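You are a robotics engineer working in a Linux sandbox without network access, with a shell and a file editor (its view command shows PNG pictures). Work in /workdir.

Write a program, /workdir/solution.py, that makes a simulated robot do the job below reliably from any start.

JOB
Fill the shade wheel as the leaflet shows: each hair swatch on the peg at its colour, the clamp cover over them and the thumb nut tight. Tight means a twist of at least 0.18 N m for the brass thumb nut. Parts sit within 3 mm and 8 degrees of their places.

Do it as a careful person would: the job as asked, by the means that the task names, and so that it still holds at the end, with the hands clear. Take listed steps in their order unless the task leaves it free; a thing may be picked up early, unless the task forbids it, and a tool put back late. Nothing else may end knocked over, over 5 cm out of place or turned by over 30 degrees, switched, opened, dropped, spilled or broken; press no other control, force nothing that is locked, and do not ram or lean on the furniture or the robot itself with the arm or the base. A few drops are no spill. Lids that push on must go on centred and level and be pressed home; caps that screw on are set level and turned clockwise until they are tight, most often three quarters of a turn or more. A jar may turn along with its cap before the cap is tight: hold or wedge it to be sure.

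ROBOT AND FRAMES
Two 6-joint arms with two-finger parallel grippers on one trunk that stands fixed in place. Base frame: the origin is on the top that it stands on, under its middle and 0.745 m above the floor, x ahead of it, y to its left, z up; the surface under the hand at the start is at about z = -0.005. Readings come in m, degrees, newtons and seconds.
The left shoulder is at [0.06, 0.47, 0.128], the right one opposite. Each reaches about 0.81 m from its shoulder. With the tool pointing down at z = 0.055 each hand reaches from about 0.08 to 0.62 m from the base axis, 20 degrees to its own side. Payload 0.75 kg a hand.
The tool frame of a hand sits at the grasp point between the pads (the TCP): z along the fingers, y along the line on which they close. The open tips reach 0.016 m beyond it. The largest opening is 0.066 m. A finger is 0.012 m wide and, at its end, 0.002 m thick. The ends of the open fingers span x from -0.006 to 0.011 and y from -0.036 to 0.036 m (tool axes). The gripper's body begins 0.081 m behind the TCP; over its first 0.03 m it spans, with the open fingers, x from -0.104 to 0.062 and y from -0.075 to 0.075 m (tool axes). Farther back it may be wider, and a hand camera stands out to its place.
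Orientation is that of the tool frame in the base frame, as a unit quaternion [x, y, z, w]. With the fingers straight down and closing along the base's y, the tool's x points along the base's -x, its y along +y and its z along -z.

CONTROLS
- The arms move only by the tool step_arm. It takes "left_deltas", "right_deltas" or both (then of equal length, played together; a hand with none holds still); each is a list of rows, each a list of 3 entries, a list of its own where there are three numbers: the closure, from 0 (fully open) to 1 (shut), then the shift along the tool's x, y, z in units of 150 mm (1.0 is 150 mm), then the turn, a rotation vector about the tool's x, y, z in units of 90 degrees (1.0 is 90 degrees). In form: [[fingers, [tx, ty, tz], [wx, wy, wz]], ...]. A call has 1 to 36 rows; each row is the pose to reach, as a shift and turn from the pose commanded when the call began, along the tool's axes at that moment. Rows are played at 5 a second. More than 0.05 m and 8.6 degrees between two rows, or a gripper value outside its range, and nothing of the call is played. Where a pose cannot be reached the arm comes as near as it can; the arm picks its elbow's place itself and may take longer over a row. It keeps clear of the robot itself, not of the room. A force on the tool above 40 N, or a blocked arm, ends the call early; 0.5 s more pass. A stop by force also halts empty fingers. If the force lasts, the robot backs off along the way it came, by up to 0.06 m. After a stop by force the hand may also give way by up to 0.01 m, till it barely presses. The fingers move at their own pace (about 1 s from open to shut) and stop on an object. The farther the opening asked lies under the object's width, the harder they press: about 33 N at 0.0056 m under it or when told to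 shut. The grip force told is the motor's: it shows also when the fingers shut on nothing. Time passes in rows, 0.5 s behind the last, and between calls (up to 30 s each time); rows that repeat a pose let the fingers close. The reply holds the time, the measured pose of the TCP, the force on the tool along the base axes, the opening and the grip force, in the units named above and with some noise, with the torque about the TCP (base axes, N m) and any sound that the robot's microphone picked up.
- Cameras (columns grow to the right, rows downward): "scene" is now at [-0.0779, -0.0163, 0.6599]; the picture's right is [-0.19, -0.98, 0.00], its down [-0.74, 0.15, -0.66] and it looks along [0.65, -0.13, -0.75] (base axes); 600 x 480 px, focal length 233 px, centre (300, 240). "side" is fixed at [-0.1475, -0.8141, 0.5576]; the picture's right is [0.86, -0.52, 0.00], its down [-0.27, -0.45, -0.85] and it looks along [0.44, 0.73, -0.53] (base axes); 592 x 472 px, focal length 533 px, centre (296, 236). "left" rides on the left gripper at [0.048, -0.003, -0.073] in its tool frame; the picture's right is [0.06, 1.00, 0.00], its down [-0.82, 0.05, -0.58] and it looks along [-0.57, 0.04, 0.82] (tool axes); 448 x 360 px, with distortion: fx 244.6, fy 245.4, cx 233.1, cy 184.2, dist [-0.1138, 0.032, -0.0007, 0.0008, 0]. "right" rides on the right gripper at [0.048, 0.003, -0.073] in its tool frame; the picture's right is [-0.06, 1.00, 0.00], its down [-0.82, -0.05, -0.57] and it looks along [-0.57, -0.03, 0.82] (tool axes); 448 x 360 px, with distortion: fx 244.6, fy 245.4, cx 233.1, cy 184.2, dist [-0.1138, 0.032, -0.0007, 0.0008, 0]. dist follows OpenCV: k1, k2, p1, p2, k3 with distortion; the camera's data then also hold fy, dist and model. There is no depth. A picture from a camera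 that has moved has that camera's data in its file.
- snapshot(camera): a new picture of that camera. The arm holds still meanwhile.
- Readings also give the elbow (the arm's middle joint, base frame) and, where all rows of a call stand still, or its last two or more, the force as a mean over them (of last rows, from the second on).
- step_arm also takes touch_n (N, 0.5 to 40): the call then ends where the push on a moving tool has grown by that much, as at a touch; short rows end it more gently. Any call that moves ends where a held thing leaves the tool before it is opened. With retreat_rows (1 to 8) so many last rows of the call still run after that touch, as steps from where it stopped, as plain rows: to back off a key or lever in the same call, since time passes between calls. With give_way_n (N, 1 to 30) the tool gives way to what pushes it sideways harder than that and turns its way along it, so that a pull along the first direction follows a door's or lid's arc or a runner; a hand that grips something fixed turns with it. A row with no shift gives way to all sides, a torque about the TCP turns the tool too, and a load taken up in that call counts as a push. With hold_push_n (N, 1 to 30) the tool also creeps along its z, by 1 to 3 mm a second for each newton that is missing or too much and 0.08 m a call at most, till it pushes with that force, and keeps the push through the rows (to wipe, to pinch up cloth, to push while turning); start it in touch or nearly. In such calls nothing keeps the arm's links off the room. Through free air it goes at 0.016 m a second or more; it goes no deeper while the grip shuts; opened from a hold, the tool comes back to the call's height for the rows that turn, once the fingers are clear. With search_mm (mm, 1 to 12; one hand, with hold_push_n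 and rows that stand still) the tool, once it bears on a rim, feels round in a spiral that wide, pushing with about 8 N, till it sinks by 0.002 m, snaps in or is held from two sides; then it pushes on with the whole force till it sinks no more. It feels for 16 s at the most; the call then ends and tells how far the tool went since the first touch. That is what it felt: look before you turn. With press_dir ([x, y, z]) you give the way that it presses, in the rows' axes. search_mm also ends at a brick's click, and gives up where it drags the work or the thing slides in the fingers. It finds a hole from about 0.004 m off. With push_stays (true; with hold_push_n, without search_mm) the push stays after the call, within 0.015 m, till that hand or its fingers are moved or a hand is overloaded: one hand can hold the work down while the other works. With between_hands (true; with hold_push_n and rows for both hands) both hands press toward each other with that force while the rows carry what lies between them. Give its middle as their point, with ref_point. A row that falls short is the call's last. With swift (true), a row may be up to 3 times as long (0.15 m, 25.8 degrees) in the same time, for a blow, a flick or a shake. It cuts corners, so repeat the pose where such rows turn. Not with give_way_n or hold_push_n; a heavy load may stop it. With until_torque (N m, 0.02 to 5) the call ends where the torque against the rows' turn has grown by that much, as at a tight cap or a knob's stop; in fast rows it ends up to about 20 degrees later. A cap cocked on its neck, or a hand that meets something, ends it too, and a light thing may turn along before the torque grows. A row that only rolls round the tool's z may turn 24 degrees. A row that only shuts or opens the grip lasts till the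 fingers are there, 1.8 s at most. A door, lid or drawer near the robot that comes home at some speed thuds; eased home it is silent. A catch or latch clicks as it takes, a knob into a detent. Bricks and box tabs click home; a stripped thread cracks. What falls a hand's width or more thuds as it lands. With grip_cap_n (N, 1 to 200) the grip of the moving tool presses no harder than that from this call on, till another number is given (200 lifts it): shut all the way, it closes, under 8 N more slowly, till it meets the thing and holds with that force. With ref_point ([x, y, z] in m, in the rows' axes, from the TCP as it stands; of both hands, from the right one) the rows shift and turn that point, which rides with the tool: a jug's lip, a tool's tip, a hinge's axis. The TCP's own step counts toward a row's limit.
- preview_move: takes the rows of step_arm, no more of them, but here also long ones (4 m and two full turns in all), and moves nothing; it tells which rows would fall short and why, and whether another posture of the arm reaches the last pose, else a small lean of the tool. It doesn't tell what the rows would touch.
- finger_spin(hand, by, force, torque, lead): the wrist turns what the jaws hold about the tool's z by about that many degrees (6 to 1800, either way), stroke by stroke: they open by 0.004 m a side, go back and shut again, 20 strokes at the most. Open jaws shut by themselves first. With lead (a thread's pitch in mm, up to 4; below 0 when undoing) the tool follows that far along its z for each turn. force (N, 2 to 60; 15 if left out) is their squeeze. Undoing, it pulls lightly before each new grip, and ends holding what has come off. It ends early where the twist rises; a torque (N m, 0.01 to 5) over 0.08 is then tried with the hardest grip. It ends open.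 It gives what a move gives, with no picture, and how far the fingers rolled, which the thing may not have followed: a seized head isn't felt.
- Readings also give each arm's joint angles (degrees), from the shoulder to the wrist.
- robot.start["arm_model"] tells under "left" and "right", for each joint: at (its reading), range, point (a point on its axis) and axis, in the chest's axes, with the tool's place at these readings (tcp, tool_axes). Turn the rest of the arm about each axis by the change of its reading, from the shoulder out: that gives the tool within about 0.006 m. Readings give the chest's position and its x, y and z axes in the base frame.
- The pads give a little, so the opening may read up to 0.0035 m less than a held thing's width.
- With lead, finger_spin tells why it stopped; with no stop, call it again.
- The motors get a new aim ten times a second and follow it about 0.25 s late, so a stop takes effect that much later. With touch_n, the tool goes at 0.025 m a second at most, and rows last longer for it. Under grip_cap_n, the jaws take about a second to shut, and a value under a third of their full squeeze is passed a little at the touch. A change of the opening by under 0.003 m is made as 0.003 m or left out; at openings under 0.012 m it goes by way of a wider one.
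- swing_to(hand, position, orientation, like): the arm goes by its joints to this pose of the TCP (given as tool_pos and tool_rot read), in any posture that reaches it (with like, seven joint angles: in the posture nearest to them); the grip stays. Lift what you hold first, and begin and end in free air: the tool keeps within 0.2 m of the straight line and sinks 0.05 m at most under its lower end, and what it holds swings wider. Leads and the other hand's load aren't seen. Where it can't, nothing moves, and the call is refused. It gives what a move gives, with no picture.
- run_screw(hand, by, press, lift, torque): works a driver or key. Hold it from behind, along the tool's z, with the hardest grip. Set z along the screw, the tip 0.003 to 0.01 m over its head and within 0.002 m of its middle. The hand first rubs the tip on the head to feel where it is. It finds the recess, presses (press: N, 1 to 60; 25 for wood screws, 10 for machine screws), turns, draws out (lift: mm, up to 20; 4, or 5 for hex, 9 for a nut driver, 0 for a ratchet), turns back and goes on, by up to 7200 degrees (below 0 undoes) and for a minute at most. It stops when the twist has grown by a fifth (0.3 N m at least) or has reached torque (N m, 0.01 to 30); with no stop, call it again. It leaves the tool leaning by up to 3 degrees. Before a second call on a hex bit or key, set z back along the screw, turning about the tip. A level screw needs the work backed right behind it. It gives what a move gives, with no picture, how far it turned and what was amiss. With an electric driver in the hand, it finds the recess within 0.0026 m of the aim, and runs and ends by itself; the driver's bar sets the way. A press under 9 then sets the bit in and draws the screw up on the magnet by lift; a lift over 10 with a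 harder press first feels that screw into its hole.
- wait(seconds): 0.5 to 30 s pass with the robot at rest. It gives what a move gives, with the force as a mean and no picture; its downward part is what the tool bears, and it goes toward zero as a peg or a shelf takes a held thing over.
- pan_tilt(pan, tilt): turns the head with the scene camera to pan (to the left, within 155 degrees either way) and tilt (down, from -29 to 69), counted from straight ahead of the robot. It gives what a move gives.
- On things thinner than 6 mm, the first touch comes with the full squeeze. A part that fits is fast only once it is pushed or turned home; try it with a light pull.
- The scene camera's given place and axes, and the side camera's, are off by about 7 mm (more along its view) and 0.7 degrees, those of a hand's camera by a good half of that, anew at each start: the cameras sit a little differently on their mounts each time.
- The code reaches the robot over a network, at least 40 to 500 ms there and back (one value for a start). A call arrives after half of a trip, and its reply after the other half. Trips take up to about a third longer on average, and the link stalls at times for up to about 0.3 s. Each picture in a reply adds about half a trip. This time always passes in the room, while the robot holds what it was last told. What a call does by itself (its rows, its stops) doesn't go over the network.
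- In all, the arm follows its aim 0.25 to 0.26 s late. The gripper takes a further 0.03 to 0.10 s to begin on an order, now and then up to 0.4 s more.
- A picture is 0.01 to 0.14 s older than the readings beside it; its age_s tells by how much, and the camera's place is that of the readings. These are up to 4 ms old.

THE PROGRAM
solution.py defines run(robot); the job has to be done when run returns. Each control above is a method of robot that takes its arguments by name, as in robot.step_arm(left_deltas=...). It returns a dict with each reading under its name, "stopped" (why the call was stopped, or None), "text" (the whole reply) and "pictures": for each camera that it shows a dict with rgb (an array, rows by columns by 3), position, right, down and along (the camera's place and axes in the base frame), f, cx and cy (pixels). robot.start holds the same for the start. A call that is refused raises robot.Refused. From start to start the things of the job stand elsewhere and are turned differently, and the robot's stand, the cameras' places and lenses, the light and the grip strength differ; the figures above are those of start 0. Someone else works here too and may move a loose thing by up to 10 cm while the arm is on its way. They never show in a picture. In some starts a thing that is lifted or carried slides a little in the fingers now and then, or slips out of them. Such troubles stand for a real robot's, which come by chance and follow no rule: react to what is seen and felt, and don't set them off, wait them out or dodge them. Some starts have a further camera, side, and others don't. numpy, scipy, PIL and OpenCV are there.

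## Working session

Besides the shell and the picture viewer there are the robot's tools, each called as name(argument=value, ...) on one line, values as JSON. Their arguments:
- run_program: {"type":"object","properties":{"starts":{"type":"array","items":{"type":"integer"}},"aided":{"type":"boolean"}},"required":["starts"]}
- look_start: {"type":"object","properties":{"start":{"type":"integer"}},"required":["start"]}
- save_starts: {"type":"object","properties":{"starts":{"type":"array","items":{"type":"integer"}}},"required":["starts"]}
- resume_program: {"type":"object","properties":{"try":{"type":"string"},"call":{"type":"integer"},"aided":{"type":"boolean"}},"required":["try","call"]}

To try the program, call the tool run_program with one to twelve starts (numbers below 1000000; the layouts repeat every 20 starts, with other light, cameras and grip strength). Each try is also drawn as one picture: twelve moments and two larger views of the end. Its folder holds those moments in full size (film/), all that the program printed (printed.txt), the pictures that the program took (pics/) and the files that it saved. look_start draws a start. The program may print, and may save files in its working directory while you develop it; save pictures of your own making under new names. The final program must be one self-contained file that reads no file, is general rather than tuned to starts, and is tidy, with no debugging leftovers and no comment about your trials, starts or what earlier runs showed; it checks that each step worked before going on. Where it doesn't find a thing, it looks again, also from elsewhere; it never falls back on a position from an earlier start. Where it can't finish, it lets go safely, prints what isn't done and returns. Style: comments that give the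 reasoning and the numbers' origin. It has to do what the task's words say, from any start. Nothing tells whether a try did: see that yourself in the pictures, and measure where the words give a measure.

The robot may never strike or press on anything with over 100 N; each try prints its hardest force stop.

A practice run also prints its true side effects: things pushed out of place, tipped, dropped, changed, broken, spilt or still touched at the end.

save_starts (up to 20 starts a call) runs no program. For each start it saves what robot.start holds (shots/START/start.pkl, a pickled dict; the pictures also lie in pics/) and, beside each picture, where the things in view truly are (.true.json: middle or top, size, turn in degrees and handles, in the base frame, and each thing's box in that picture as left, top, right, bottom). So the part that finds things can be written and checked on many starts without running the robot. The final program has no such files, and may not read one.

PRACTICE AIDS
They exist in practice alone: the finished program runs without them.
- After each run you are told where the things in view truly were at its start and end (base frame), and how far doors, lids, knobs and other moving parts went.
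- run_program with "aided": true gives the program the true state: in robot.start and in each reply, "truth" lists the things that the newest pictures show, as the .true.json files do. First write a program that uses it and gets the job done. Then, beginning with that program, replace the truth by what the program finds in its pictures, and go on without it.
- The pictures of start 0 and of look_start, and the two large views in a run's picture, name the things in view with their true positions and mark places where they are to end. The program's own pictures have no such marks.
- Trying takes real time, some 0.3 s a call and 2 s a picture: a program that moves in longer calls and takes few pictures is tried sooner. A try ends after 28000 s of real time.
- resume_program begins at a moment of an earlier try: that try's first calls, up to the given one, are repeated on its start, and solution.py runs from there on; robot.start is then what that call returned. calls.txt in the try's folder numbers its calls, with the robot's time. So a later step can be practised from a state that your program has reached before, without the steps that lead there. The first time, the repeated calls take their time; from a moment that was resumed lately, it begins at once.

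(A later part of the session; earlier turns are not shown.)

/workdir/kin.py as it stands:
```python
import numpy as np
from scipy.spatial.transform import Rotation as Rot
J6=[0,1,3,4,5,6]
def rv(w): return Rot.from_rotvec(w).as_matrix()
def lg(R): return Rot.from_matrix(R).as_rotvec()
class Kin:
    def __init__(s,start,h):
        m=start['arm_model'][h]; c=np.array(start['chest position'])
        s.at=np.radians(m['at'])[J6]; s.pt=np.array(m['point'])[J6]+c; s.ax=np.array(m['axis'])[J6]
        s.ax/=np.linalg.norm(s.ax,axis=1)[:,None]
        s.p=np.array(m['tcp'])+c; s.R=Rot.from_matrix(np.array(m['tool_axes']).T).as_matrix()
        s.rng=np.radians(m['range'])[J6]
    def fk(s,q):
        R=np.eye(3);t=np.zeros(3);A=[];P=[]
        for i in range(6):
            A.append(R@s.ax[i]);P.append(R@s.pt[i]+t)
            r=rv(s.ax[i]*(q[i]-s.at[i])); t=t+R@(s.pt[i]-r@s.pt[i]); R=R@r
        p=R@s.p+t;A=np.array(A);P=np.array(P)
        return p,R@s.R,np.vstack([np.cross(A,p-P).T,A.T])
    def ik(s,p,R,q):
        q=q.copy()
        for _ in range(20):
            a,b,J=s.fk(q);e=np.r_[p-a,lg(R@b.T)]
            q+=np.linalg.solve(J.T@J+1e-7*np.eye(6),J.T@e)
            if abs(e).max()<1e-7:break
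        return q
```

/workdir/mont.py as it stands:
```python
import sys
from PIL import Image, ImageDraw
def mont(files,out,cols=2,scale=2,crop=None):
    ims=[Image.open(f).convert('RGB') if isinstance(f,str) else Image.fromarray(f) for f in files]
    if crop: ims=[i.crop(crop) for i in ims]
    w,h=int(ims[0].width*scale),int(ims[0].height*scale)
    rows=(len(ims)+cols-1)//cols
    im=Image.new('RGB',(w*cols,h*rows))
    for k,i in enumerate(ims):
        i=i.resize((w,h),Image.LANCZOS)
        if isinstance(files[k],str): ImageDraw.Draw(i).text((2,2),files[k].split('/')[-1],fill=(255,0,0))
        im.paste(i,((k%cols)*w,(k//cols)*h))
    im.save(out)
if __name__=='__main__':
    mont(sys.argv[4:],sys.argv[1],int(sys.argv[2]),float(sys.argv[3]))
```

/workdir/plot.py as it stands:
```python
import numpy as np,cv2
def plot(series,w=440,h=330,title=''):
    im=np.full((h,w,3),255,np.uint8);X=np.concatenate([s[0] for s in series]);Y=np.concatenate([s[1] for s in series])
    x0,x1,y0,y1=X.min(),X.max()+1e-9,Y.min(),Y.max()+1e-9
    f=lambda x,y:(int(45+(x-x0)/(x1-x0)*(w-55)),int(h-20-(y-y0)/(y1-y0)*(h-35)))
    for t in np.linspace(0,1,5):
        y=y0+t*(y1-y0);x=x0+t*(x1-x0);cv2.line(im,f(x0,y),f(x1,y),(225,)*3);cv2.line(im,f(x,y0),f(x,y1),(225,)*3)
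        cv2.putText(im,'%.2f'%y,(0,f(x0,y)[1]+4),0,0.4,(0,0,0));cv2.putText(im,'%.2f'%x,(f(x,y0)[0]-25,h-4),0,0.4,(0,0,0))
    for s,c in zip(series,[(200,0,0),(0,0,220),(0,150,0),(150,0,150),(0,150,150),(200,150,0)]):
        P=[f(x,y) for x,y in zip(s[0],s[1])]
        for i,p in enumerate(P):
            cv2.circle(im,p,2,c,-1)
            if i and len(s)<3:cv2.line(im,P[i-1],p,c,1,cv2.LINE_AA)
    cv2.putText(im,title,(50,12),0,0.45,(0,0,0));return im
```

View /workdir/v/a.png

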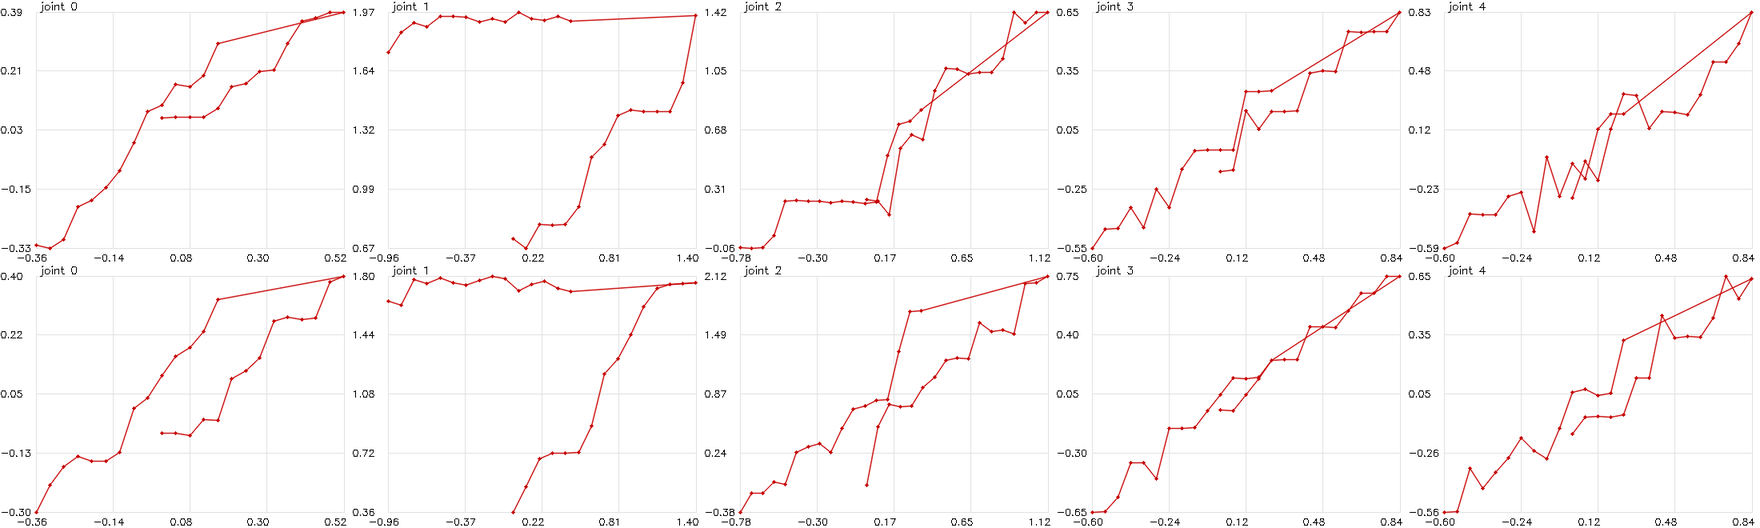

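```bash
cd /workdir; cat > an6.py <<'E'
import pickle,glob
from kin import *
np.set_printoptions(precision=2,suppress=True,linewidth=220,floatmode='fixed')
L=pickle.load(open('runs/007_start7/log.pkl','rb'));h='right';K=Kin(L[0][1],h)
pw=None;n={}
for e in L:
    if e[0]=='id':
        r=e[3];p,R,J=K.fk(e[2]);w=np.r_[r[h+'_contact_force'],np.array(r[h+'_ft_torque'])*25]
        n[e[1]]=n.get(e[1],0)+1
        if e[1] in(3,4,5) and n[e[1]]<20:
            print(e[1],p*1000,R[:,2]*100,R[:,1]*100,R[:,0]*100,'%.0f'%np.linalg.norm(w-pw),r[h+'_joint angles'][4:])
        pw=w
E
python3 an6.py
```

```text
3 [323.52 -34.23 103.87] [-16.88 -11.71 -97.87] [-48.74  87.30  -2.04] [-85.67 -47.35  20.44] 41 [4.4, 99.1, 28.3]
3 [323.35 -34.12 103.88] [-16.97 -11.65 -97.86] [-48.74  87.30  -1.95] [-85.66 -47.36  20.49] 41 [4.5, 99.4, 28.3]
3 [323.17 -34.01 103.90] [-17.05 -11.60 -97.85] [-48.74  87.30  -1.85] [-85.64 -47.37  20.54] 1 [4.5, 99.4, 28.3]
3 [323.00 -33.90 103.92] [-17.14 -11.54 -97.84] [-48.73  87.30  -1.76] [-85.62 -47.38  20.59] 3 [4.5, 99.4, 28.3]
3 [322.83 -33.79 103.93] [-17.22 -11.49 -97.83] [-48.73  87.31  -1.67] [-85.61 -47.39  20.64] 2 [4.5, 99.4, 28.3]
3 [322.66 -33.67 103.95] [-17.31 -11.43 -97.82] [-48.73  87.31  -1.58] [-85.59 -47.40  20.68] 2 [4.5, 99.4, 28.3]
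3 [322.48 -33.56 103.97] [-17.40 -11.37 -97.82] [-48.73  87.31  -1.48] [-85.57 -47.41  20.73] 19 [4.8, 99.4, 28.3]
3 [322.31 -33.45 103.99] [-17.48 -11.32 -97.81] [-48.73  87.31  -1.39] [-85.56 -47.42  20.78] 2 [4.8, 99.4, 28.3]
3 [322.14 -33.34 104.01] [-17.57 -11.26 -97.80] [-48.73  87.32  -1.30] [-85.54 -47.43  20.83] 2 [4.8, 99.4, 28.3]
3 [321.97 -33.23 104.02] [-17.66 -11.20 -97.79] [-48.73  87.32  -1.21] [-85.52 -47.44  20.88] 3 [4.8, 99.4, 28.3]
3 [321.80 -33.11 104.04] [-17.74 -11.15 -97.78] [-48.72  87.32  -1.11] [-85.51 -47.45  20.92] 1 [4.8, 99.4, 28.3]
3 [321.62 -33.00 104.06] [-17.83 -11.09 -97.77] [-48.72  87.32  -1.02] [-85.49 -47.45  20.97] 2 [4.8, 99.4, 28.3]
3 [321.45 -32.89 104.08] [-17.92 -11.04 -97.76] [-48.72  87.32  -0.93] [-85.47 -47.46  21.02] 2 [5.1, 99.4, 28.3]
3 [321.28 -32.78 104.10] [-18.00 -10.98 -97.75] [-48.72  87.33  -0.84] [-85.45 -47.47  21.07] 2 [5.2, 99.4, 28.3]
3 [321.11 -32.66 104.12] [-18.09 -10.92 -97.74] [-48.72  87.33  -0.74] [-85.44 -47.48  21.12] 2 [5.2, 99.4, 28.3]
3 [320.93 -32.55 104.14] [-18.17 -10.87 -97.73] [-48.71  87.33  -0.65] [-85.42 -47.49  21.17] 2 [5.2, 99.4, 28.3]
3 [320.76 -32.44 104.16] [-18.26 -10.81 -97.72] [-48.71  87.33  -0.56] [-85.40 -47.50  21.21] 1 [5.2, 99.4, 28.3]
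3 [320.59 -32.33 104.18] [-18.35 -10.76 -97.71] [-48.71  87.33  -0.47] [-85.39 -47.51  21.26] 3 [5.4, 99.4, 28.3]
3 [320.42 -32.22 104.20] [-18.43 -10.70 -97.70] [-48.71  87.33  -0.37] [-85.37 -47.52  21.31] 2 [5.5, 99.4, 28.3]
4 [325.27 -37.33 101.56] [-16.47 -13.10 -97.76] [-48.62  87.31  -3.51] [-85.82 -46.96  20.75] 18 [3.8, 99.3, 28.3]
4 [325.16 -37.51 101.60] [-16.52 -13.19 -97.74] [-48.63  87.30  -3.56] [-85.80 -46.95  20.84] 24 [3.9, 99.4, 28.3]
4 [325.05 -37.68 101.64] [-16.58 -13.28 -97.72] [-48.64  87.30  -3.61] [-85.79 -46.93  20.93] 2 [3.9, 99.4, 28.3]
4 [324.94 -37.85 101.68] [-16.63 -13.36 -97.70] [-48.65  87.29  -3.66] [-85.77 -46.92  21.02] 3 [3.9, 99.4, 28.3]
4 [324.83 -38.03 101.73] [-16.69 -13.45 -97.68] [-48.66  87.29  -3.71] [-85.75 -46.91  21.11] 2 [3.9, 99.4, 28.3]
4 [324.73 -38.20 101.77] [-16.74 -13.54 -97.65] [-48.67  87.28  -3.76] [-85.74 -46.90  21.20] 2 [3.9, 99.4, 28.3]
4 [324.62 -38.37 101.81] [-16.80 -13.62 -97.63] [-48.67  87.27  -3.80] [-85.72 -46.88  21.29] 18 [3.9, 99.4, 28.3]
4 [324.51 -38.55 101.85] [-16.85 -13.71 -97.61] [-48.68  87.26  -3.85] [-85.71 -46.87  21.38] 2 [3.9, 99.4, 28.3]
4 [324.40 -38.72 101.90] [-16.91 -13.80 -97.59] [-48.69  87.26  -3.90] [-85.69 -46.86  21.47] 21 [4.0, 99.5, 28.3]
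4 [324.29 -38.89 101.94] [-16.96 -13.88 -97.57] [-48.70  87.25  -3.95] [-85.68 -46.85  21.56] 1 [4.0, 99.6, 28.3]
4 [324.18 -39.06 101.99] [-17.02 -13.97 -97.55] [-48.71  87.24  -4.00] [-85.66 -46.83  21.65] 2 [4.0, 99.6, 28.3]
4 [324.07 -39.24 102.03] [-17.07 -14.06 -97.52] [-48.72  87.24  -4.05] [-85.65 -46.82  21.74] 2 [4.0, 99.6, 28.3]
4 [323.96 -39.41 102.07] [-17.13 -14.14 -97.50] [-48.73  87.23  -4.09] [-85.63 -46.81  21.83] 17 [4.0, 99.6, 28.3]
4 [323.85 -39.58 102.12] [-17.18 -14.23 -97.48] [-48.73  87.22  -4.14] [-85.61 -46.79  21.92] 7 [3.9, 99.6, 28.3]
4 [323.74 -39.75 102.16] [-17.24 -14.32 -97.46] [-48.74  87.22  -4.19] [-85.60 -46.78  22.01] 2 [3.9, 99.6, 28.3]
4 [323.63 -39.93 102.21] [-17.29 -14.40 -97.44] [-48.75  87.21  -4.24] [-85.58 -46.77  22.10] 28 [4.0, 100.1, 28.3]
4 [323.52 -40.10 102.25] [-17.35 -14.49 -97.41] [-48.76  87.20  -4.29] [-85.57 -46.75  22.19] 3 [4.0, 100.1, 28.3]
4 [323.41 -40.27 102.30] [-17.40 -14.58 -97.39] [-48.77  87.19  -4.34] [-85.55 -46.74  22.28] 7 [3.9, 100.3, 28.3]
4 [323.31 -40.45 102.34] [-17.45 -14.66 -97.37] [-48.78  87.19  -4.39] [-85.53 -46.73  22.37] 2 [3.9, 100.3, 28.3]
5 [325.47 -37.01  98.26] [-16.60 -13.30 -97.71] [-48.45  87.40  -3.66] [-85.89 -46.74  20.96] 47 [3.8, 98.9, 28.3]
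5 [325.47 -37.01  98.26] [-16.60 -13.30 -97.71] [-48.30  87.48  -3.70] [-85.97 -46.58  20.95] 2 [3.8, 98.9, 28.3]
5 [325.47 -37.01  98.26] [-16.60 -13.30 -97.71] [-48.15  87.56  -3.74] [-86.06 -46.43  20.94] 28 [3.8, 99.0, 28.6]
5 [325.47 -37.01  98.26] [-16.60 -13.30 -97.71] [-48.00  87.64  -3.77] [-86.14 -46.28  20.94] 2 [3.8, 99.0, 28.6]
5 [325.47 -37.01  98.26] [-16.60 -13.30 -97.71] [-47.85  87.72  -3.81] [-86.22 -46.12  20.93] 2 [3.8, 99.0, 28.6]
5 [325.47 -37.01  98.26] [-16.60 -13.30 -97.71] [-47.70  87.81  -3.85] [-86.31 -45.97  20.92] 2 [3.8, 99.0, 28.6]
5 [325.47 -37.01  98.26] [-16.60 -13.30 -97.71] [-47.55  87.89  -3.88] [-86.39 -45.82  20.92] 3 [3.8, 99.0, 28.6]
5 [325.47 -37.01  98.26] [-16.60 -13.30 -97.71] [-47.40  87.97  -3.92] [-86.47 -45.66  20.91] 3 [3.8, 99.0, 29.0]
5 [325.47 -37.01  98.26] [-16.60 -13.30 -97.71] [-48.60  87.32  -3.63] [-85.80 -46.89  20.96] 12 [3.8, 99.4, 28.6]
5 [325.47 -37.01  98.26] [-16.60 -13.30 -97.71] [-48.21  87.53  -3.72] [-86.02 -46.49  20.95] 23 [3.8, 99.4, 28.4]
5 [325.47 -37.01  98.26] [-16.60 -13.30 -97.71] [-48.36  87.45  -3.69] [-85.94 -46.64  20.95] 2 [3.8, 99.4, 28.4]
5 [325.47 -37.01  98.26] [-16.60 -13.30 -97.71] [-48.51  87.37  -3.65] [-85.85 -46.80  20.96] 2 [3.8, 99.4, 28.4]
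5 [325.47 -37.01  98.26] [-16.60 -13.30 -97.71] [-48.66  87.29  -3.61] [-85.77 -46.95  20.96] 2 [3.8, 99.4, 28.4]
5 [325.47 -37.01  98.26] [-16.60 -13.30 -97.71] [-48.81  87.20  -3.58] [-85.68 -47.10  20.97] 3 [3.8, 99.4, 28.4]
5 [325.47 -37.01  98.26] [-16.60 -13.30 -97.71] [-48.96  87.12  -3.54] [-85.60 -47.25  20.98] 5 [3.8, 99.4, 28.1]
5 [325.47 -37.01  98.26] [-16.60 -13.30 -97.71] [-49.11  87.04  -3.50] [-85.51 -47.40  20.98] 1 [3.8, 99.4, 28.1]
5 [325.47 -37.01  98.26] [-16.60 -13.30 -97.71] [-49.26  86.96  -3.47] [-85.43 -47.56  20.99] 1 [3.8, 99.4, 28.1]
```

```bash
cd /workdir; cat > an7.py <<'E'
import pickle,glob
from kin import *
from plot import plot
from mont import mont
np.set_printoptions(precision=2,suppress=True,linewidth=220,floatmode='fixed')
L=pickle.load(open('runs/004_start0/log.pkl','rb'));h='right';K=Kin(L[0][1],h)
def tau(K,r):
    qr=np.radians(r[h+'_joint angles'])[J6];p,R,J=K.fk(qr);F=np.array(r[h+'_contact_force']);M=np.array(r[h+'_ft_torque'])
    return qr,-J.T@np.r_[F,np.cross(-0.2*R[:,2],F)],-J[3:].T@M
E=[];A=[]
for e in L[2:-9]:
    if e[0]!='go':continue
    qr,t1,t2=tau(K,e[3]);E.append(np.degrees(K.ik(*e[2],qr)-qr));A.append(np.r_[t1[:3],t2[3:],1])
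E=np.array(E);A=np.array(A);c=np.linalg.lstsq(A,E,rcond=None)[0];print(c.T,(A@c-E).std(0))
ims=[plot([(A[:,j],E[:,j])]*3,title='e vs tau %d'%j) for j in range(6)]
L=pickle.load(open('runs/007_start7/log.pkl','rb'));K=Kin(L[0][1],h)
for j in (1,2,4):
    D=[(e[2],)+tau(K,e[3]) for e in L if e[0]=='id' and e[1]==j]
    n=np.arange(len(D))
    ims.append(plot([(n,[d[2][1] for d in D]),(n,[d[2][2] for d in D])],title='ramp %d sh red, el blue'%j))
    ims.append(plot([(n,[d[3][4] for d in D]),(n,[np.degrees(d[1][4]-d[0][4]) for d in D])],title='ramp %d wrist tau red, q-c blue'%j))
mont(ims,'v/a.png',4,1)
E
python3 an7.py
```

```text
[[ 0.18  0.01  0.01 -0.53  0.04  0.77 -0.00]
 [-0.02  0.37 -0.04  0.18  0.17  0.17 -0.19]
 [-0.03 -0.02  0.23  0.28  0.16 -0.27  0.08]
 [-0.04  0.01 -0.01  1.57  0.01 -0.60  0.22]
 [ 0.02 -0.00 -0.03 -0.20  0.50  0.21 -0.16]
 [ 0.03 -0.01  0.01 -1.02 -0.01  5.04 -0.12]] [0.09 0.14 0.15 0.10 0.14 0.16]
```

View /workdir/v/a.png

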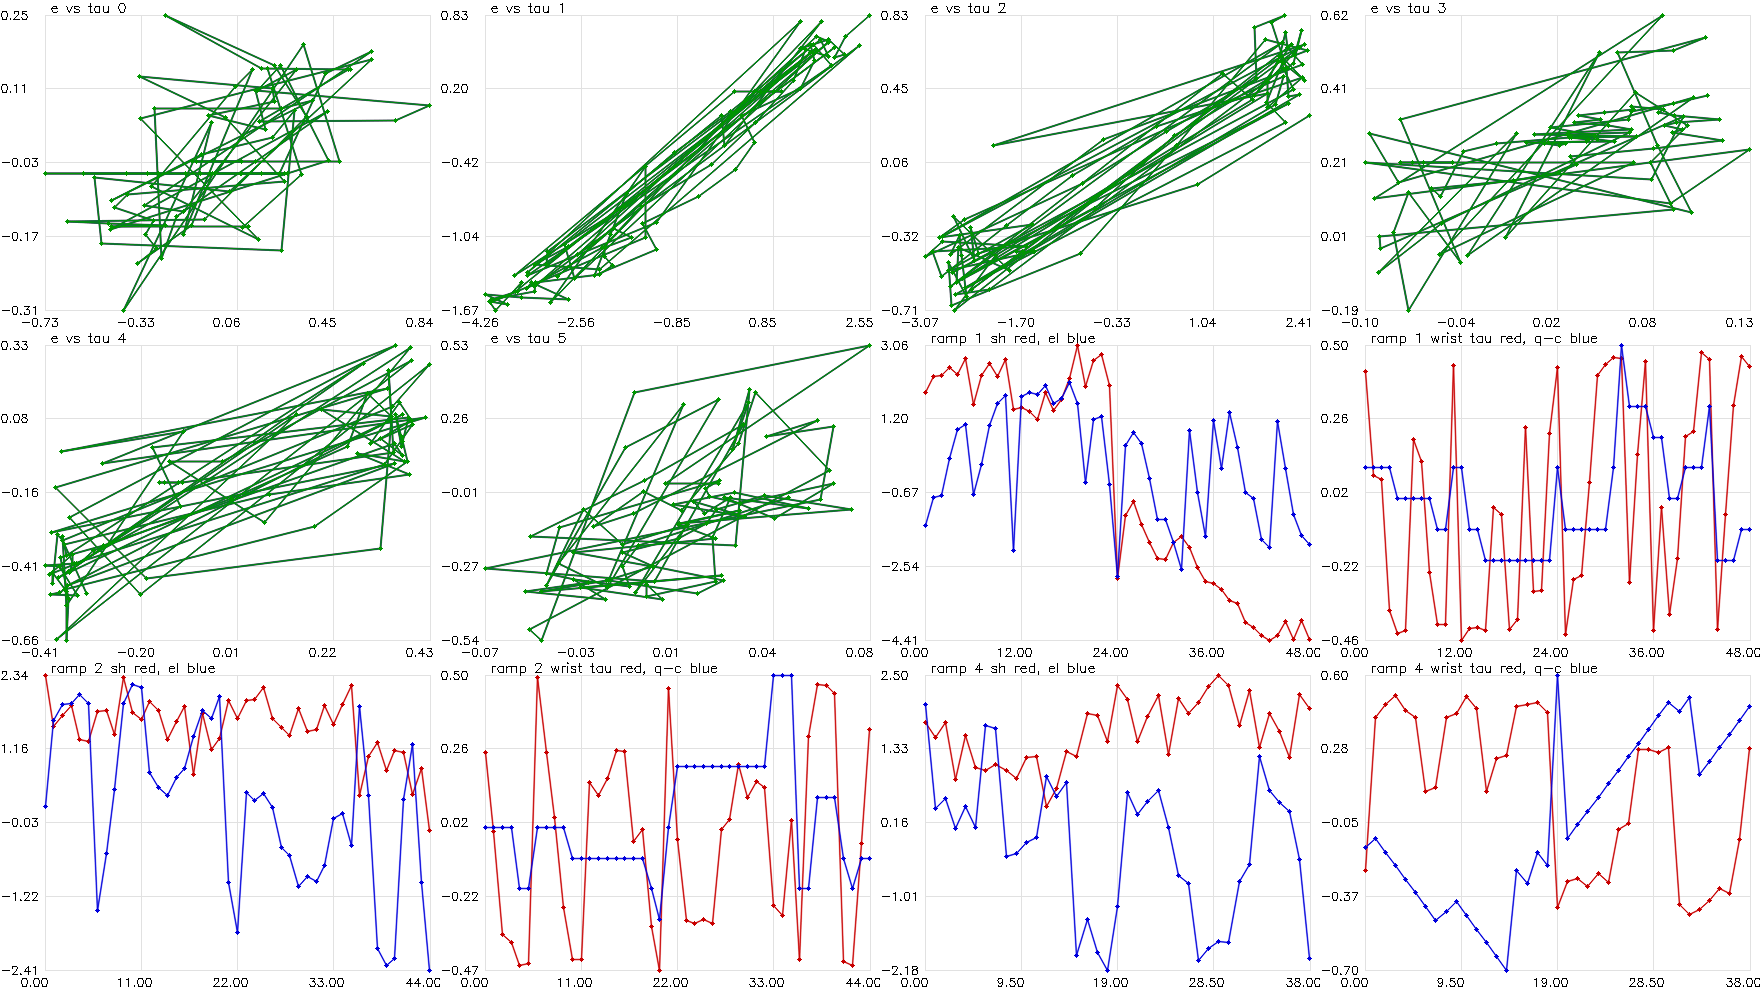

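```bash
cd /workdir && ls && cat kin.py explib.py vis0.py && cat summ.py
```

```text
an1.py
an2.py
an3.py
an4.py
an5.py
an6.py
an7.py
explib.py
kin.py
mont.py
pics
plot.py
runs
shots
solution.py
start0
summ.py
v
vis0.py
wheelviews.pkl
import numpy as np
from scipy.spatial.transform import Rotation as Rot
J6=[0,1,3,4,5,6]
def rv(w): return Rot.from_rotvec(w).as_matrix()
def lg(R): return Rot.from_matrix(R).as_rotvec()
class Kin:
    def __init__(s,start,h):
        m=start['arm_model'][h]; c=np.array(start['chest position'])
        s.at=np.radians(m['at'])[J6]; s.pt=np.array(m['point'])[J6]+c; s.ax=np.array(m['axis'])[J6]
        s.ax/=np.linalg.norm(s.ax,axis=1)[:,None]
        s.p=np.array(m['tcp'])+c; s.R=Rot.from_matrix(np.array(m['tool_axes']).T).as_matrix()
        s.rng=np.radians(m['range'])[J6]
    def fk(s,q):
        R=np.eye(3);t=np.zeros(3);A=[];P=[]
        for i in range(6):
            A.append(R@s.ax[i]);P.append(R@s.pt[i]+t)
            r=rv(s.ax[i]*(q[i]-s.at[i])); t=t+R@(s.pt[i]-r@s.pt[i]); R=R@r
        p=R@s.p+t;A=np.array(A);P=np.array(P)
        return p,R@s.R,np.vstack([np.cross(A,p-P).T,A.T])
    def ik(s,p,R,q):
        q=q.copy()
        for _ in range(20):
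            a,b,J=s.fk(q);e=np.r_[p-a,lg(R@b.T)]
            q+=np.linalg.solve(J.T@J+1e-7*np.eye(6),J.T@e)
            if abs(e).max()<1e-7:break
        return q
import numpy as np, pickle, os, time
from scipy.spatial.transform import Rotation as Rot

def down(yaw, tilt=0):
    R0=np.array([[-1,0,0],[0,1,0],[0,0,-1.]])
    return Rot.from_euler('z',yaw,degrees=True).as_matrix()@R0@Rot.from_euler('y',tilt,degrees=True).as_matrix()
LOG=[]
class B:
    def __init__(s,robot):
        s.r=robot; s.last=robot.start; s.g={'left':0,'right':0}
        s.cmd={h:s.pose(h) for h in s.g}
    def pose(s,h):
        return np.array(s.last[h+'_tool_pos']),Rot.from_quat(s.last[h+'_tool_rot']).as_matrix()
    def go(s,h,p,R,n=None,hold=0,**k):
        p=np.array(p)
        p0,R0=s.cmd[h]
        d=R0.T@(np.array(p)-p0); w=Rot.from_matrix(R0.T@R).as_rotvec(degrees=True)
        n=n or int(max(2,np.ceil(np.linalg.norm(d)/0.03),np.ceil(np.linalg.norm(w)/8)))
        rows=[[s.g[h],list(d*i/n/0.15),list(w*i/n/90)] for i in list(range(1,n+1))+[n]*hold]
        s.last=s.r.step_arm(**{h+'_deltas':rows},**k)
        s.cmd[h]=(p,R)
        p1,R1=s.pose(h)
        LOG.append(('go',h,s.cmd[h],s.last))
        print('go',h,np.round(p,4),'err',np.round((p1-p)*1000,1),np.round(Rot.from_matrix(R1@R.T).as_rotvec(degrees=True),2),s.last['stopped'],s.last[h+'_joint angles'],s.last[h+'_contact_force'],s.last[h+'_opening'])
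    def snap(s,c):
        r=s.r.snapshot(camera=c)
        LOG.append(('snap',c,r,s.last))
        return r
import numpy as np, cv2
from scipy.special import ndtr
from scipy.spatial.transform import Rotation as Rot
def T(R=np.eye(3),p=(0,0,0)):
    M=np.eye(4);M[:3,:3]=R;M[:3,3]=p;return M
def rv(w): return Rot.from_rotvec(w).as_matrix()
def lg(R): return Rot.from_matrix(R[:3,:3]).as_rotvec()
def rz(a): return rv([0,0,a])
inv=np.linalg.inv
def ap(M,P): return np.asarray(P)@M[:3,:3].T+M[:3,3]
class Pic:
    def __init__(s,d):
        s.rgb=d['rgb'];s.img=d['rgb'].astype(np.float32)
        s.T=T(Rot.from_matrix(np.array([d['right'],d['down'],d['along']]).T).as_matrix(),d['position'])
        s.f=np.array([d['f'],d.get('fy',d['f'])]);s.c=np.array([d['cx'],d['cy']])-0.5;s.k=np.array(d.get('dist',np.zeros(5)))
    def proj(s,P):
        z=np.maximum(P[...,2],1e-3);x=P[...,0]/z;y=P[...,1]/z;r=x*x+y*y;k1,k2,p1,p2,k3=s.k
        rr=np.minimum(r,3);g=1+rr*(k1+rr*k2)
        return np.stack([x*g+2*p1*x*y+p2*(r+2*x*x),y*g+p1*(r+2*y*y)+2*p2*x*y],-1)*s.f+s.c
    def at(s,uv,img=None,interp=cv2.INTER_LINEAR):
        img=s.img if img is None else img
        m=uv.reshape(-1,2).astype(np.float32);n=len(m);pad=-n%1024
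        m=np.vstack([m,np.zeros((pad,2),np.float32)]).reshape(-1,1024,2)
        o=cv2.remap(img,m,None,interp,borderMode=cv2.BORDER_REPLICATE)
        return o.reshape((-1,)+img.shape[2:])[:n].reshape(uv.shape[:-1]+img.shape[2:])
    def inside(s,uv,m=4):
        h,w=s.img.shape[:2];return (uv[...,0]>m)&(uv[...,0]<w-1-m)&(uv[...,1]>m)&(uv[...,1]<h-1-m)
def fingermask(p):
    d=(cv2.GaussianBlur(p.img,(0,0),1).max(2)<85).astype(np.uint8)
    d[:120]=0
    return cv2.dilate(cv2.morphologyEx(d,cv2.MORPH_OPEN,np.ones((5,5))),np.ones((13,13)))
def edges(p,uv,nrm,gap,reach,sig=0.75):
    tan=np.stack([-nrm[:,1],nrm[:,0]],1);W=6
    s=np.arange(-2*reach-W,2*reach+W+1)*0.5
    P=p.at(uv[:,None,None]+nrm[:,None,None]*s[None,:,None,None]+tan[:,None,None]*np.array([-1,0,1])[None,None,:,None]).mean(2)-45
    x=np.arange(-W,W+1)*0.5
    B=np.stack([ndtr((-x-gap[:,None]/2)/sig),ndtr((x-gap[:,None]/2)/sig)],2)
    Q=np.linalg.qr(B)[0]
    win=np.lib.stride_tricks.sliding_window_view(P,2*W+1,axis=1) # n,S,3,w
    ex=((win@Q[:,None])**2).sum((2,3))-(win.sum(3)**2).sum(2)/(2*W+1)
    tot=win.var(3).sum(2)*(2*W+1)
    sc=ex/(tot+1500)
    i=np.clip(sc.argmax(1),1,sc.shape[1]-2);k=np.arange(len(i))
    a,b,c=sc[k,i-1],sc[k,i],sc[k,i+1]
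    off=(i-2*reach+np.clip(0.5*(a-c)/np.minimum(a-2*b+c,-1e-9),-1,1))*0.5
    return off,b
def stripes(r0=0.0495,r1=0.0895,hw=0.0055):
    P=[];D=[];K=[]
    for k in range(12):
        R=rz(-k*np.pi/6)
        for t in np.linspace(0.25,0.93,6):
            for sg in(1,-1): P.append(R@[r0+t*(r1-r0),sg*hw,0]);D.append(R@[1,0,0]);K.append(0)
        for t in(-0.5,0,0.5):
            for j,r in enumerate((r0,r1)): P.append(R@[r,t*hw,0]);D.append(R@[0,1,0]);K.append(1+j)
        for t in (0.25,0.5,0.75):
            R2=R@rz(t*np.pi/6);P.append(R2@[0.092,0,0]);D.append(R2@[0,1,0]);K.append(3)
    return np.array(P),np.array(D),np.array(K)
COL=np.array([[205,50,55],[240,130,50],[240,205,60],[75,165,80],[50,175,180],[70,100,205],[135,70,175],[240,140,185],[245,245,245],[150,150,158],[105,62,48],[45,45,48]],float)
WOOD=np.array([230,195,150.])
def coarse(p,C):
    # C: wheel in cam
    P=[];c=[]
    for k in range(12):
        for r in(0.06,0.072,0.084):
            P.append(rz(-k*np.pi/6)@[r,0,0]);c.append(COL[k])
        for r in(0.068,0.084):
          for t in(0.33,0.67):P.append(rz(-(k+t)*np.pi/6)@[r,0,0]);c.append(WOOD)
        P.append(rz(-(k+.5)*np.pi/6)@[0.04,0,0]);c.append(WOOD)
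    P=np.array(P);c=np.array(c);fm=fingermask(p).astype(np.float32);im=cv2.GaussianBlur(p.img,(0,0),2)
    rng=np.random.default_rng(0)
    for sc in(1,0.7,0.5,0.3,0.2,0.1):
        w=rng.normal(size=(3000,3))*0.06*sc;t=rng.normal(size=(3000,3))*0.008*sc;w[0]=0;t[0]=0
        Q=ap(C,np.einsum('nij,mj->nmi',rv(w),P)+t[:,None]);uv=p.proj(Q)
        e=np.minimum(np.linalg.norm(p.at(uv,im)-c,axis=2),110);e[(~p.inside(uv))|(p.at(uv,fm)>0)]=55
        i=e.mean(1).argmin();C=C@T(rv(w[i]),t[i])
    return C
def fit(p,C,M,reaches=(6,4,3,2)):
    P,D,K=M;fm=fingermask(p).astype(np.float32)
    for reach in reaches:
        uv=p.proj(ap(C,P));t=p.proj(ap(C,P+D*1e-4))-uv;t/=np.linalg.norm(t,axis=1)[:,None];n=np.stack([t[:,1],-t[:,0]],1)
        gap=abs(((p.proj(ap(C,P+np.cross(D,[0,0,1])*0.0005))-uv)*n).sum(1))*(K<3)
        off,sc=edges(p,uv,n,gap,reach);ok=p.inside(uv)&(p.at(uv,fm)==0)&(sc>0.4)
        tg=uv+n*off[:,None]
        for it in range(6):
            f=lambda C:((p.proj(ap(C,P))-tg)*n).sum(1)
            r=f(C);J=np.stack([(f(C@T(rv(e[:3]),e[3:]))-r)/1e-6 for e in np.eye(6)*1e-6],1)
            w=ok/(1+(r/(0.2*reach))**2)*np.where(K==3,0.1,1)
            d=-np.linalg.solve((J.T*w)@J+np.eye(6),(J.T*w)@r);C=C@T(rv(d[:3]),d[3:])
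    return C,(tg,n,ok,r)
import json,glob,pickle
for s in range(20):
    T={}
    for f in glob.glob(f'shots/{s}/pics/*.true.json'):
        for t in json.load(open(f))['things']: T[t['name']]=t
    st=pickle.load(open(f'shots/{s}/start.pkl','rb'))
    print('==',s,st['left_tool_pos'],st['right_tool_pos'],st['head pan, tilt'],list(st['pictures']))
    for n,t in sorted(T.items(),key=lambda a:-a[1]['centre'][1]):
        print('   ',n,t['centre'],t['size'],t['yaw'],t['foot_top_z'],{k:v for k,v in t.items() if k not in('name','centre','size','yaw','tilt','foot_top_z','box')})
```

View /workdir/start0/pics/000_scene.png

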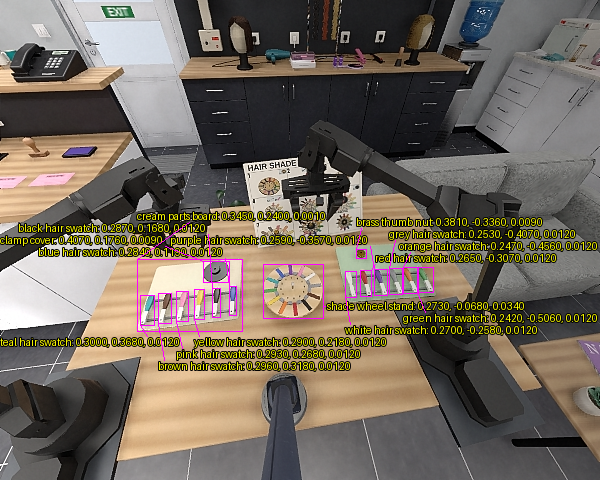

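```bash
cd /workdir && ls runs runs/003*/pics | head -80; cat mont.py; python3 summ.py | head -60
```

```text
runs:
002_start6
003_start0
004_start0
005_start0
006_start0
006_start7
007_start7
008_start7

runs/003_start0/pics:
000_left.json
000_left.png
000_right.json
000_right.png
000_scene.json
000_scene.png
000_side.json
000_side.png
003_right.json
003_right.png
005_right.json
005_right.png
008_right.json
008_right.png
010_right.json
010_right.png
014_right.json
014_right.png
017_right.json
017_right.png
020_right.json
020_right.png
023_right.json
023_right.png
026_right.json
026_right.png
029_right.json
029_right.png
033_right.json
033_right.png
037_left.json
037_left.png
039_left.json
039_left.png
041_left.json
041_left.png
045_right.json
045_right.png
047_right.json
047_right.png
050_right.json
050_right.png
import sys
from PIL import Image, ImageDraw
def mont(files,out,cols=2,scale=2,crop=None):
    ims=[Image.open(f).convert('RGB') if isinstance(f,str) else Image.fromarray(f) for f in files]
    if crop: ims=[i.crop(crop) for i in ims]
    w,h=int(ims[0].width*scale),int(ims[0].height*scale)
    rows=(len(ims)+cols-1)//cols
    im=Image.new('RGB',(w*cols,h*rows))
    for k,i in enumerate(ims):
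        i=i.resize((w,h),Image.LANCZOS)
        if isinstance(files[k],str): ImageDraw.Draw(i).text((2,2),files[k].split('/')[-1],fill=(255,0,0))
        im.paste(i,((k%cols)*w,(k//cols)*h))
    im.save(out)
if __name__=='__main__':
    mont(sys.argv[4:],sys.argv[1],int(sys.argv[2]),float(sys.argv[3]))
== 0 [0.3067, 0.1778, 0.2518] [0.3286, -0.1327, 0.2738] [-11.2, 48.6] ['scene', 'right', 'left', 'side']
    teal hair swatch [0.3, 0.368, 0.012] [0.094, 0.02, 0.008] -4.0 [0.008, 0.016] {}
    brown hair swatch [0.296, 0.318, 0.012] [0.094, 0.02, 0.008] -4.0 [0.008, 0.016] {}
    pink hair swatch [0.293, 0.268, 0.012] [0.094, 0.02, 0.008] -4.0 [0.008, 0.016] {}
    cream parts board [0.345, 0.24, 0.001] [0.29, 0.224, 0.013] -94.0 [-0.005, 0.008] {}
    yellow hair swatch [0.29, 0.218, 0.012] [0.094, 0.02, 0.008] -4.0 [0.008, 0.016] {}
    clamp cover [0.407, 0.176, 0.009] [0.086, 0.086, 0.016] -94.0 [0.001, 0.017] {}
    black hair swatch [0.287, 0.168, 0.012] [0.094, 0.02, 0.008] -4.0 [0.008, 0.016] {}
    blue hair swatch [0.284, 0.119, 0.012] [0.094, 0.02, 0.008] -4.0 [0.008, 0.016] {}
    shade wheel stand [0.273, -0.068, 0.034] [0.184, 0.184, 0.078] 86.0 [-0.005, 0.073] {}
    white hair swatch [0.27, -0.258, 0.012] [0.094, 0.02, 0.008] -7.0 [0.008, 0.016] {}
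    red hair swatch [0.265, -0.307, 0.012] [0.094, 0.02, 0.008] -7.0 [0.008, 0.016] {}
    brass thumb nut [0.381, -0.336, 0.009] [0.032, 0.032, 0.016] -97.0 [0.001, 0.017] {}
    purple hair swatch [0.259, -0.357, 0.012] [0.094, 0.02, 0.008] -7.0 [0.008, 0.016] {}
    grey hair swatch [0.253, -0.407, 0.012] [0.094, 0.02, 0.008] -7.0 [0.008, 0.016] {}
    orange hair swatch [0.247, -0.456, 0.012] [0.094, 0.02, 0.008] -7.0 [0.008, 0.016] {}
    green hair swatch [0.242, -0.506, 0.012] [0.094, 0.02, 0.008] -7.0 [0.008, 0.016] {}
== 1 [0.2823, 0.215, 0.2891] [0.2849, -0.057, 0.2619] [-3.2, 54.5] ['scene', 'right', 'left', 'side']
    teal hair swatch [0.335, 0.411, 0.013] [0.094, 0.02, 0.008] -6.0 [0.009, 0.017] {}
    brown hair swatch [0.33, 0.361, 0.013] [0.094, 0.02, 0.008] -6.0 [0.009, 0.017] {}
    pink hair swatch [0.324, 0.311, 0.013] [0.094, 0.02, 0.008] -6.0 [0.009, 0.017] {}
    cream parts board [0.374, 0.281, 0.003] [0.29, 0.224, 0.013] -96.0 [-0.004, 0.009] {}
    yellow hair swatch [0.319, 0.262, 0.013] [0.094, 0.02, 0.008] -6.0 [0.009, 0.017] {}
    black hair swatch [0.313, 0.212, 0.013] [0.094, 0.02, 0.008] -6.0 [0.009, 0.017] {}
    clamp cover [0.419, 0.183, 0.01] [0.086, 0.086, 0.016] -6.0 [0.002, 0.018] {}
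    blue hair swatch [0.308, 0.162, 0.013] [0.094, 0.02, 0.008] -6.0 [0.009, 0.017] {}
    shade wheel stand [0.352, -0.015, 0.035] [0.184, 0.184, 0.078] 104.0 [-0.004, 0.074] {}
    white hair swatch [0.285, -0.175, 0.013] [0.094, 0.02, 0.008] -11.0 [0.009, 0.017] {}
    red hair swatch [0.276, -0.224, 0.013] [0.094, 0.02, 0.008] -11.0 [0.009, 0.017] {}
    brass thumb nut [0.38, -0.24, 0.01] [0.032, 0.032, 0.016] -65.0 [0.002, 0.018] {}
    purple hair swatch [0.266, -0.273, 0.013] [0.094, 0.02, 0.008] -11.0 [0.009, 0.017] {}
    grey hair swatch [0.257, -0.322, 0.013] [0.094, 0.02, 0.008] -11.0 [0.009, 0.017] {}
    orange hair swatch [0.248, -0.372, 0.013] [0.094, 0.02, 0.008] -11.0 [0.009, 0.017] {}
    green hair swatch [0.238, -0.421, 0.013] [0.094, 0.02, 0.008] -11.0 [0.009, 0.017] {}
== 2 [0.305, 0.1798, 0.2946] [0.3336, -0.1188, 0.2321] [-4.9, 60.0] ['scene', 'right', 'left', 'side']
    teal hair swatch [0.331, 0.377, 0.015] [0.094, 0.02, 0.008] -11.0 [0.011, 0.019] {}
    brown hair swatch [0.322, 0.328, 0.015] [0.094, 0.02, 0.008] -11.0 [0.011, 0.019] {}
    pink hair swatch [0.312, 0.279, 0.015] [0.094, 0.02, 0.008] -11.0 [0.011, 0.019] {}
    yellow hair swatch [0.302, 0.23, 0.015] [0.094, 0.02, 0.008] -11.0 [0.011, 0.019] {}
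    black hair swatch [0.293, 0.181, 0.015] [0.094, 0.02, 0.008] -11.0 [0.011, 0.019] {}
    clamp cover [0.413, 0.173, 0.012] [0.086, 0.086, 0.016] -101.0 [0.004, 0.02] {}
    blue hair swatch [0.283, 0.132, 0.015] [0.094, 0.02, 0.008] -11.0 [0.011, 0.019] {}
    shade wheel stand [0.261, -0.065, 0.037] [0.184, 0.184, 0.078] 67.0 [-0.002, 0.076] {}
    shade wheel leaflet [0.572, -0.171, 0.131] [0.42, 0.193, 0.265] -93.0 [-0.002, 0.264] {}
    white hair swatch [0.26, -0.227, 0.015] [0.094, 0.02, 0.008] -2.0 [0.011, 0.019] {}
    red hair swatch [0.258, -0.277, 0.015] [0.094, 0.02, 0.008] -2.0 [0.011, 0.019] {}
    brass thumb nut [0.392, -0.3, 0.012] [0.032, 0.032, 0.016] -117.0 [0.004, 0.02] {}
    purple hair swatch [0.257, -0.327, 0.015] [0.094, 0.02, 0.008] -2.0 [0.011, 0.019] {}
    grey hair swatch [0.255, -0.377, 0.015] [0.094, 0.02, 0.008] -2.0 [0.011, 0.019] {}
    orange hair swatch [0.254, -0.427, 0.015] [0.094, 0.02, 0.008] -2.0 [0.011, 0.019] {}
    green hair swatch [0.252, -0.476, 0.015] [0.094, 0.02, 0.008] -2.0 [0.011, 0.019] {}
== 3 [0.31, 0.1716, 0.2819] [0.3374, -0.1091, 0.2601] [-6.8, 48.5] ['scene', 'right', 'left', 'side']
    teal hair swatch [0.334, 0.364, 0.009] [0.094, 0.02, 0.008] -13.0 [0.005, 0.013] {}
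    brown hair swatch [0.323, 0.315, 0.009] [0.094, 0.02, 0.008] -13.0 [0.005, 0.013] {}
    pink hair swatch [0.312, 0.266, 0.009] [0.094, 0.02, 0.008] -13.0 [0.005, 0.013] {}
    cream parts board [0.359, 0.23, -0.001] [0.29, 0.224, 0.013] -103.0 [-0.008, 0.005] {}
    yellow hair swatch [0.301, 0.218, 0.009] [0.094, 0.02, 0.008] -13.0 [0.005, 0.013] {}
    black hair swatch [0.291, 0.169, 0.009] [0.094, 0.02, 0.008] -13.0 [0.005, 0.013] {}
    blue hair swatch [0.28, 0.12, 0.009] [0.094, 0.02, 0.008] -13.0 [0.005, 0.013] {}
    clamp cover [0.415, 0.119, 0.006] [0.086, 0.086, 0.016] -126.0 [-0.002, 0.014] {}Traceback (most recent call last):
  File "/workdir/summ.py", line 9, in <module>
    print('   ',n,t['centre'],t['size'],t['yaw'],t['foot_top_z'],{k:v for k,v in t.items() if k not in('name','centre','size','yaw','tilt','foot_top_z','box')})
    ~~~~~^^^^^^^^^^^^^^^^^^^^^^^^^^^^^^^^^^^^^^^^^^^^^^^^^^^^^^^^^^^^^^^^^^^^^^^^^^^^^^^^^^^^^^^^^^^^^^^^^^^^^^^^^^^^^^^^^^^^^^^^^^^^^^^^^^^^^^^^^^^^^^^^^^^^^^^
BrokenPipeError: [Errno 32] Broken pipe
```

```bash
cd /workdir && d=$(ls -d runs/003*)/pics; python3 mont.py v/a.png 3 1.3 $d/023_right.png $d/026_right.png $d/029_right.png $d/033_right.png $d/037_left.png $d/041_left.png
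```

```text
(no output)
```

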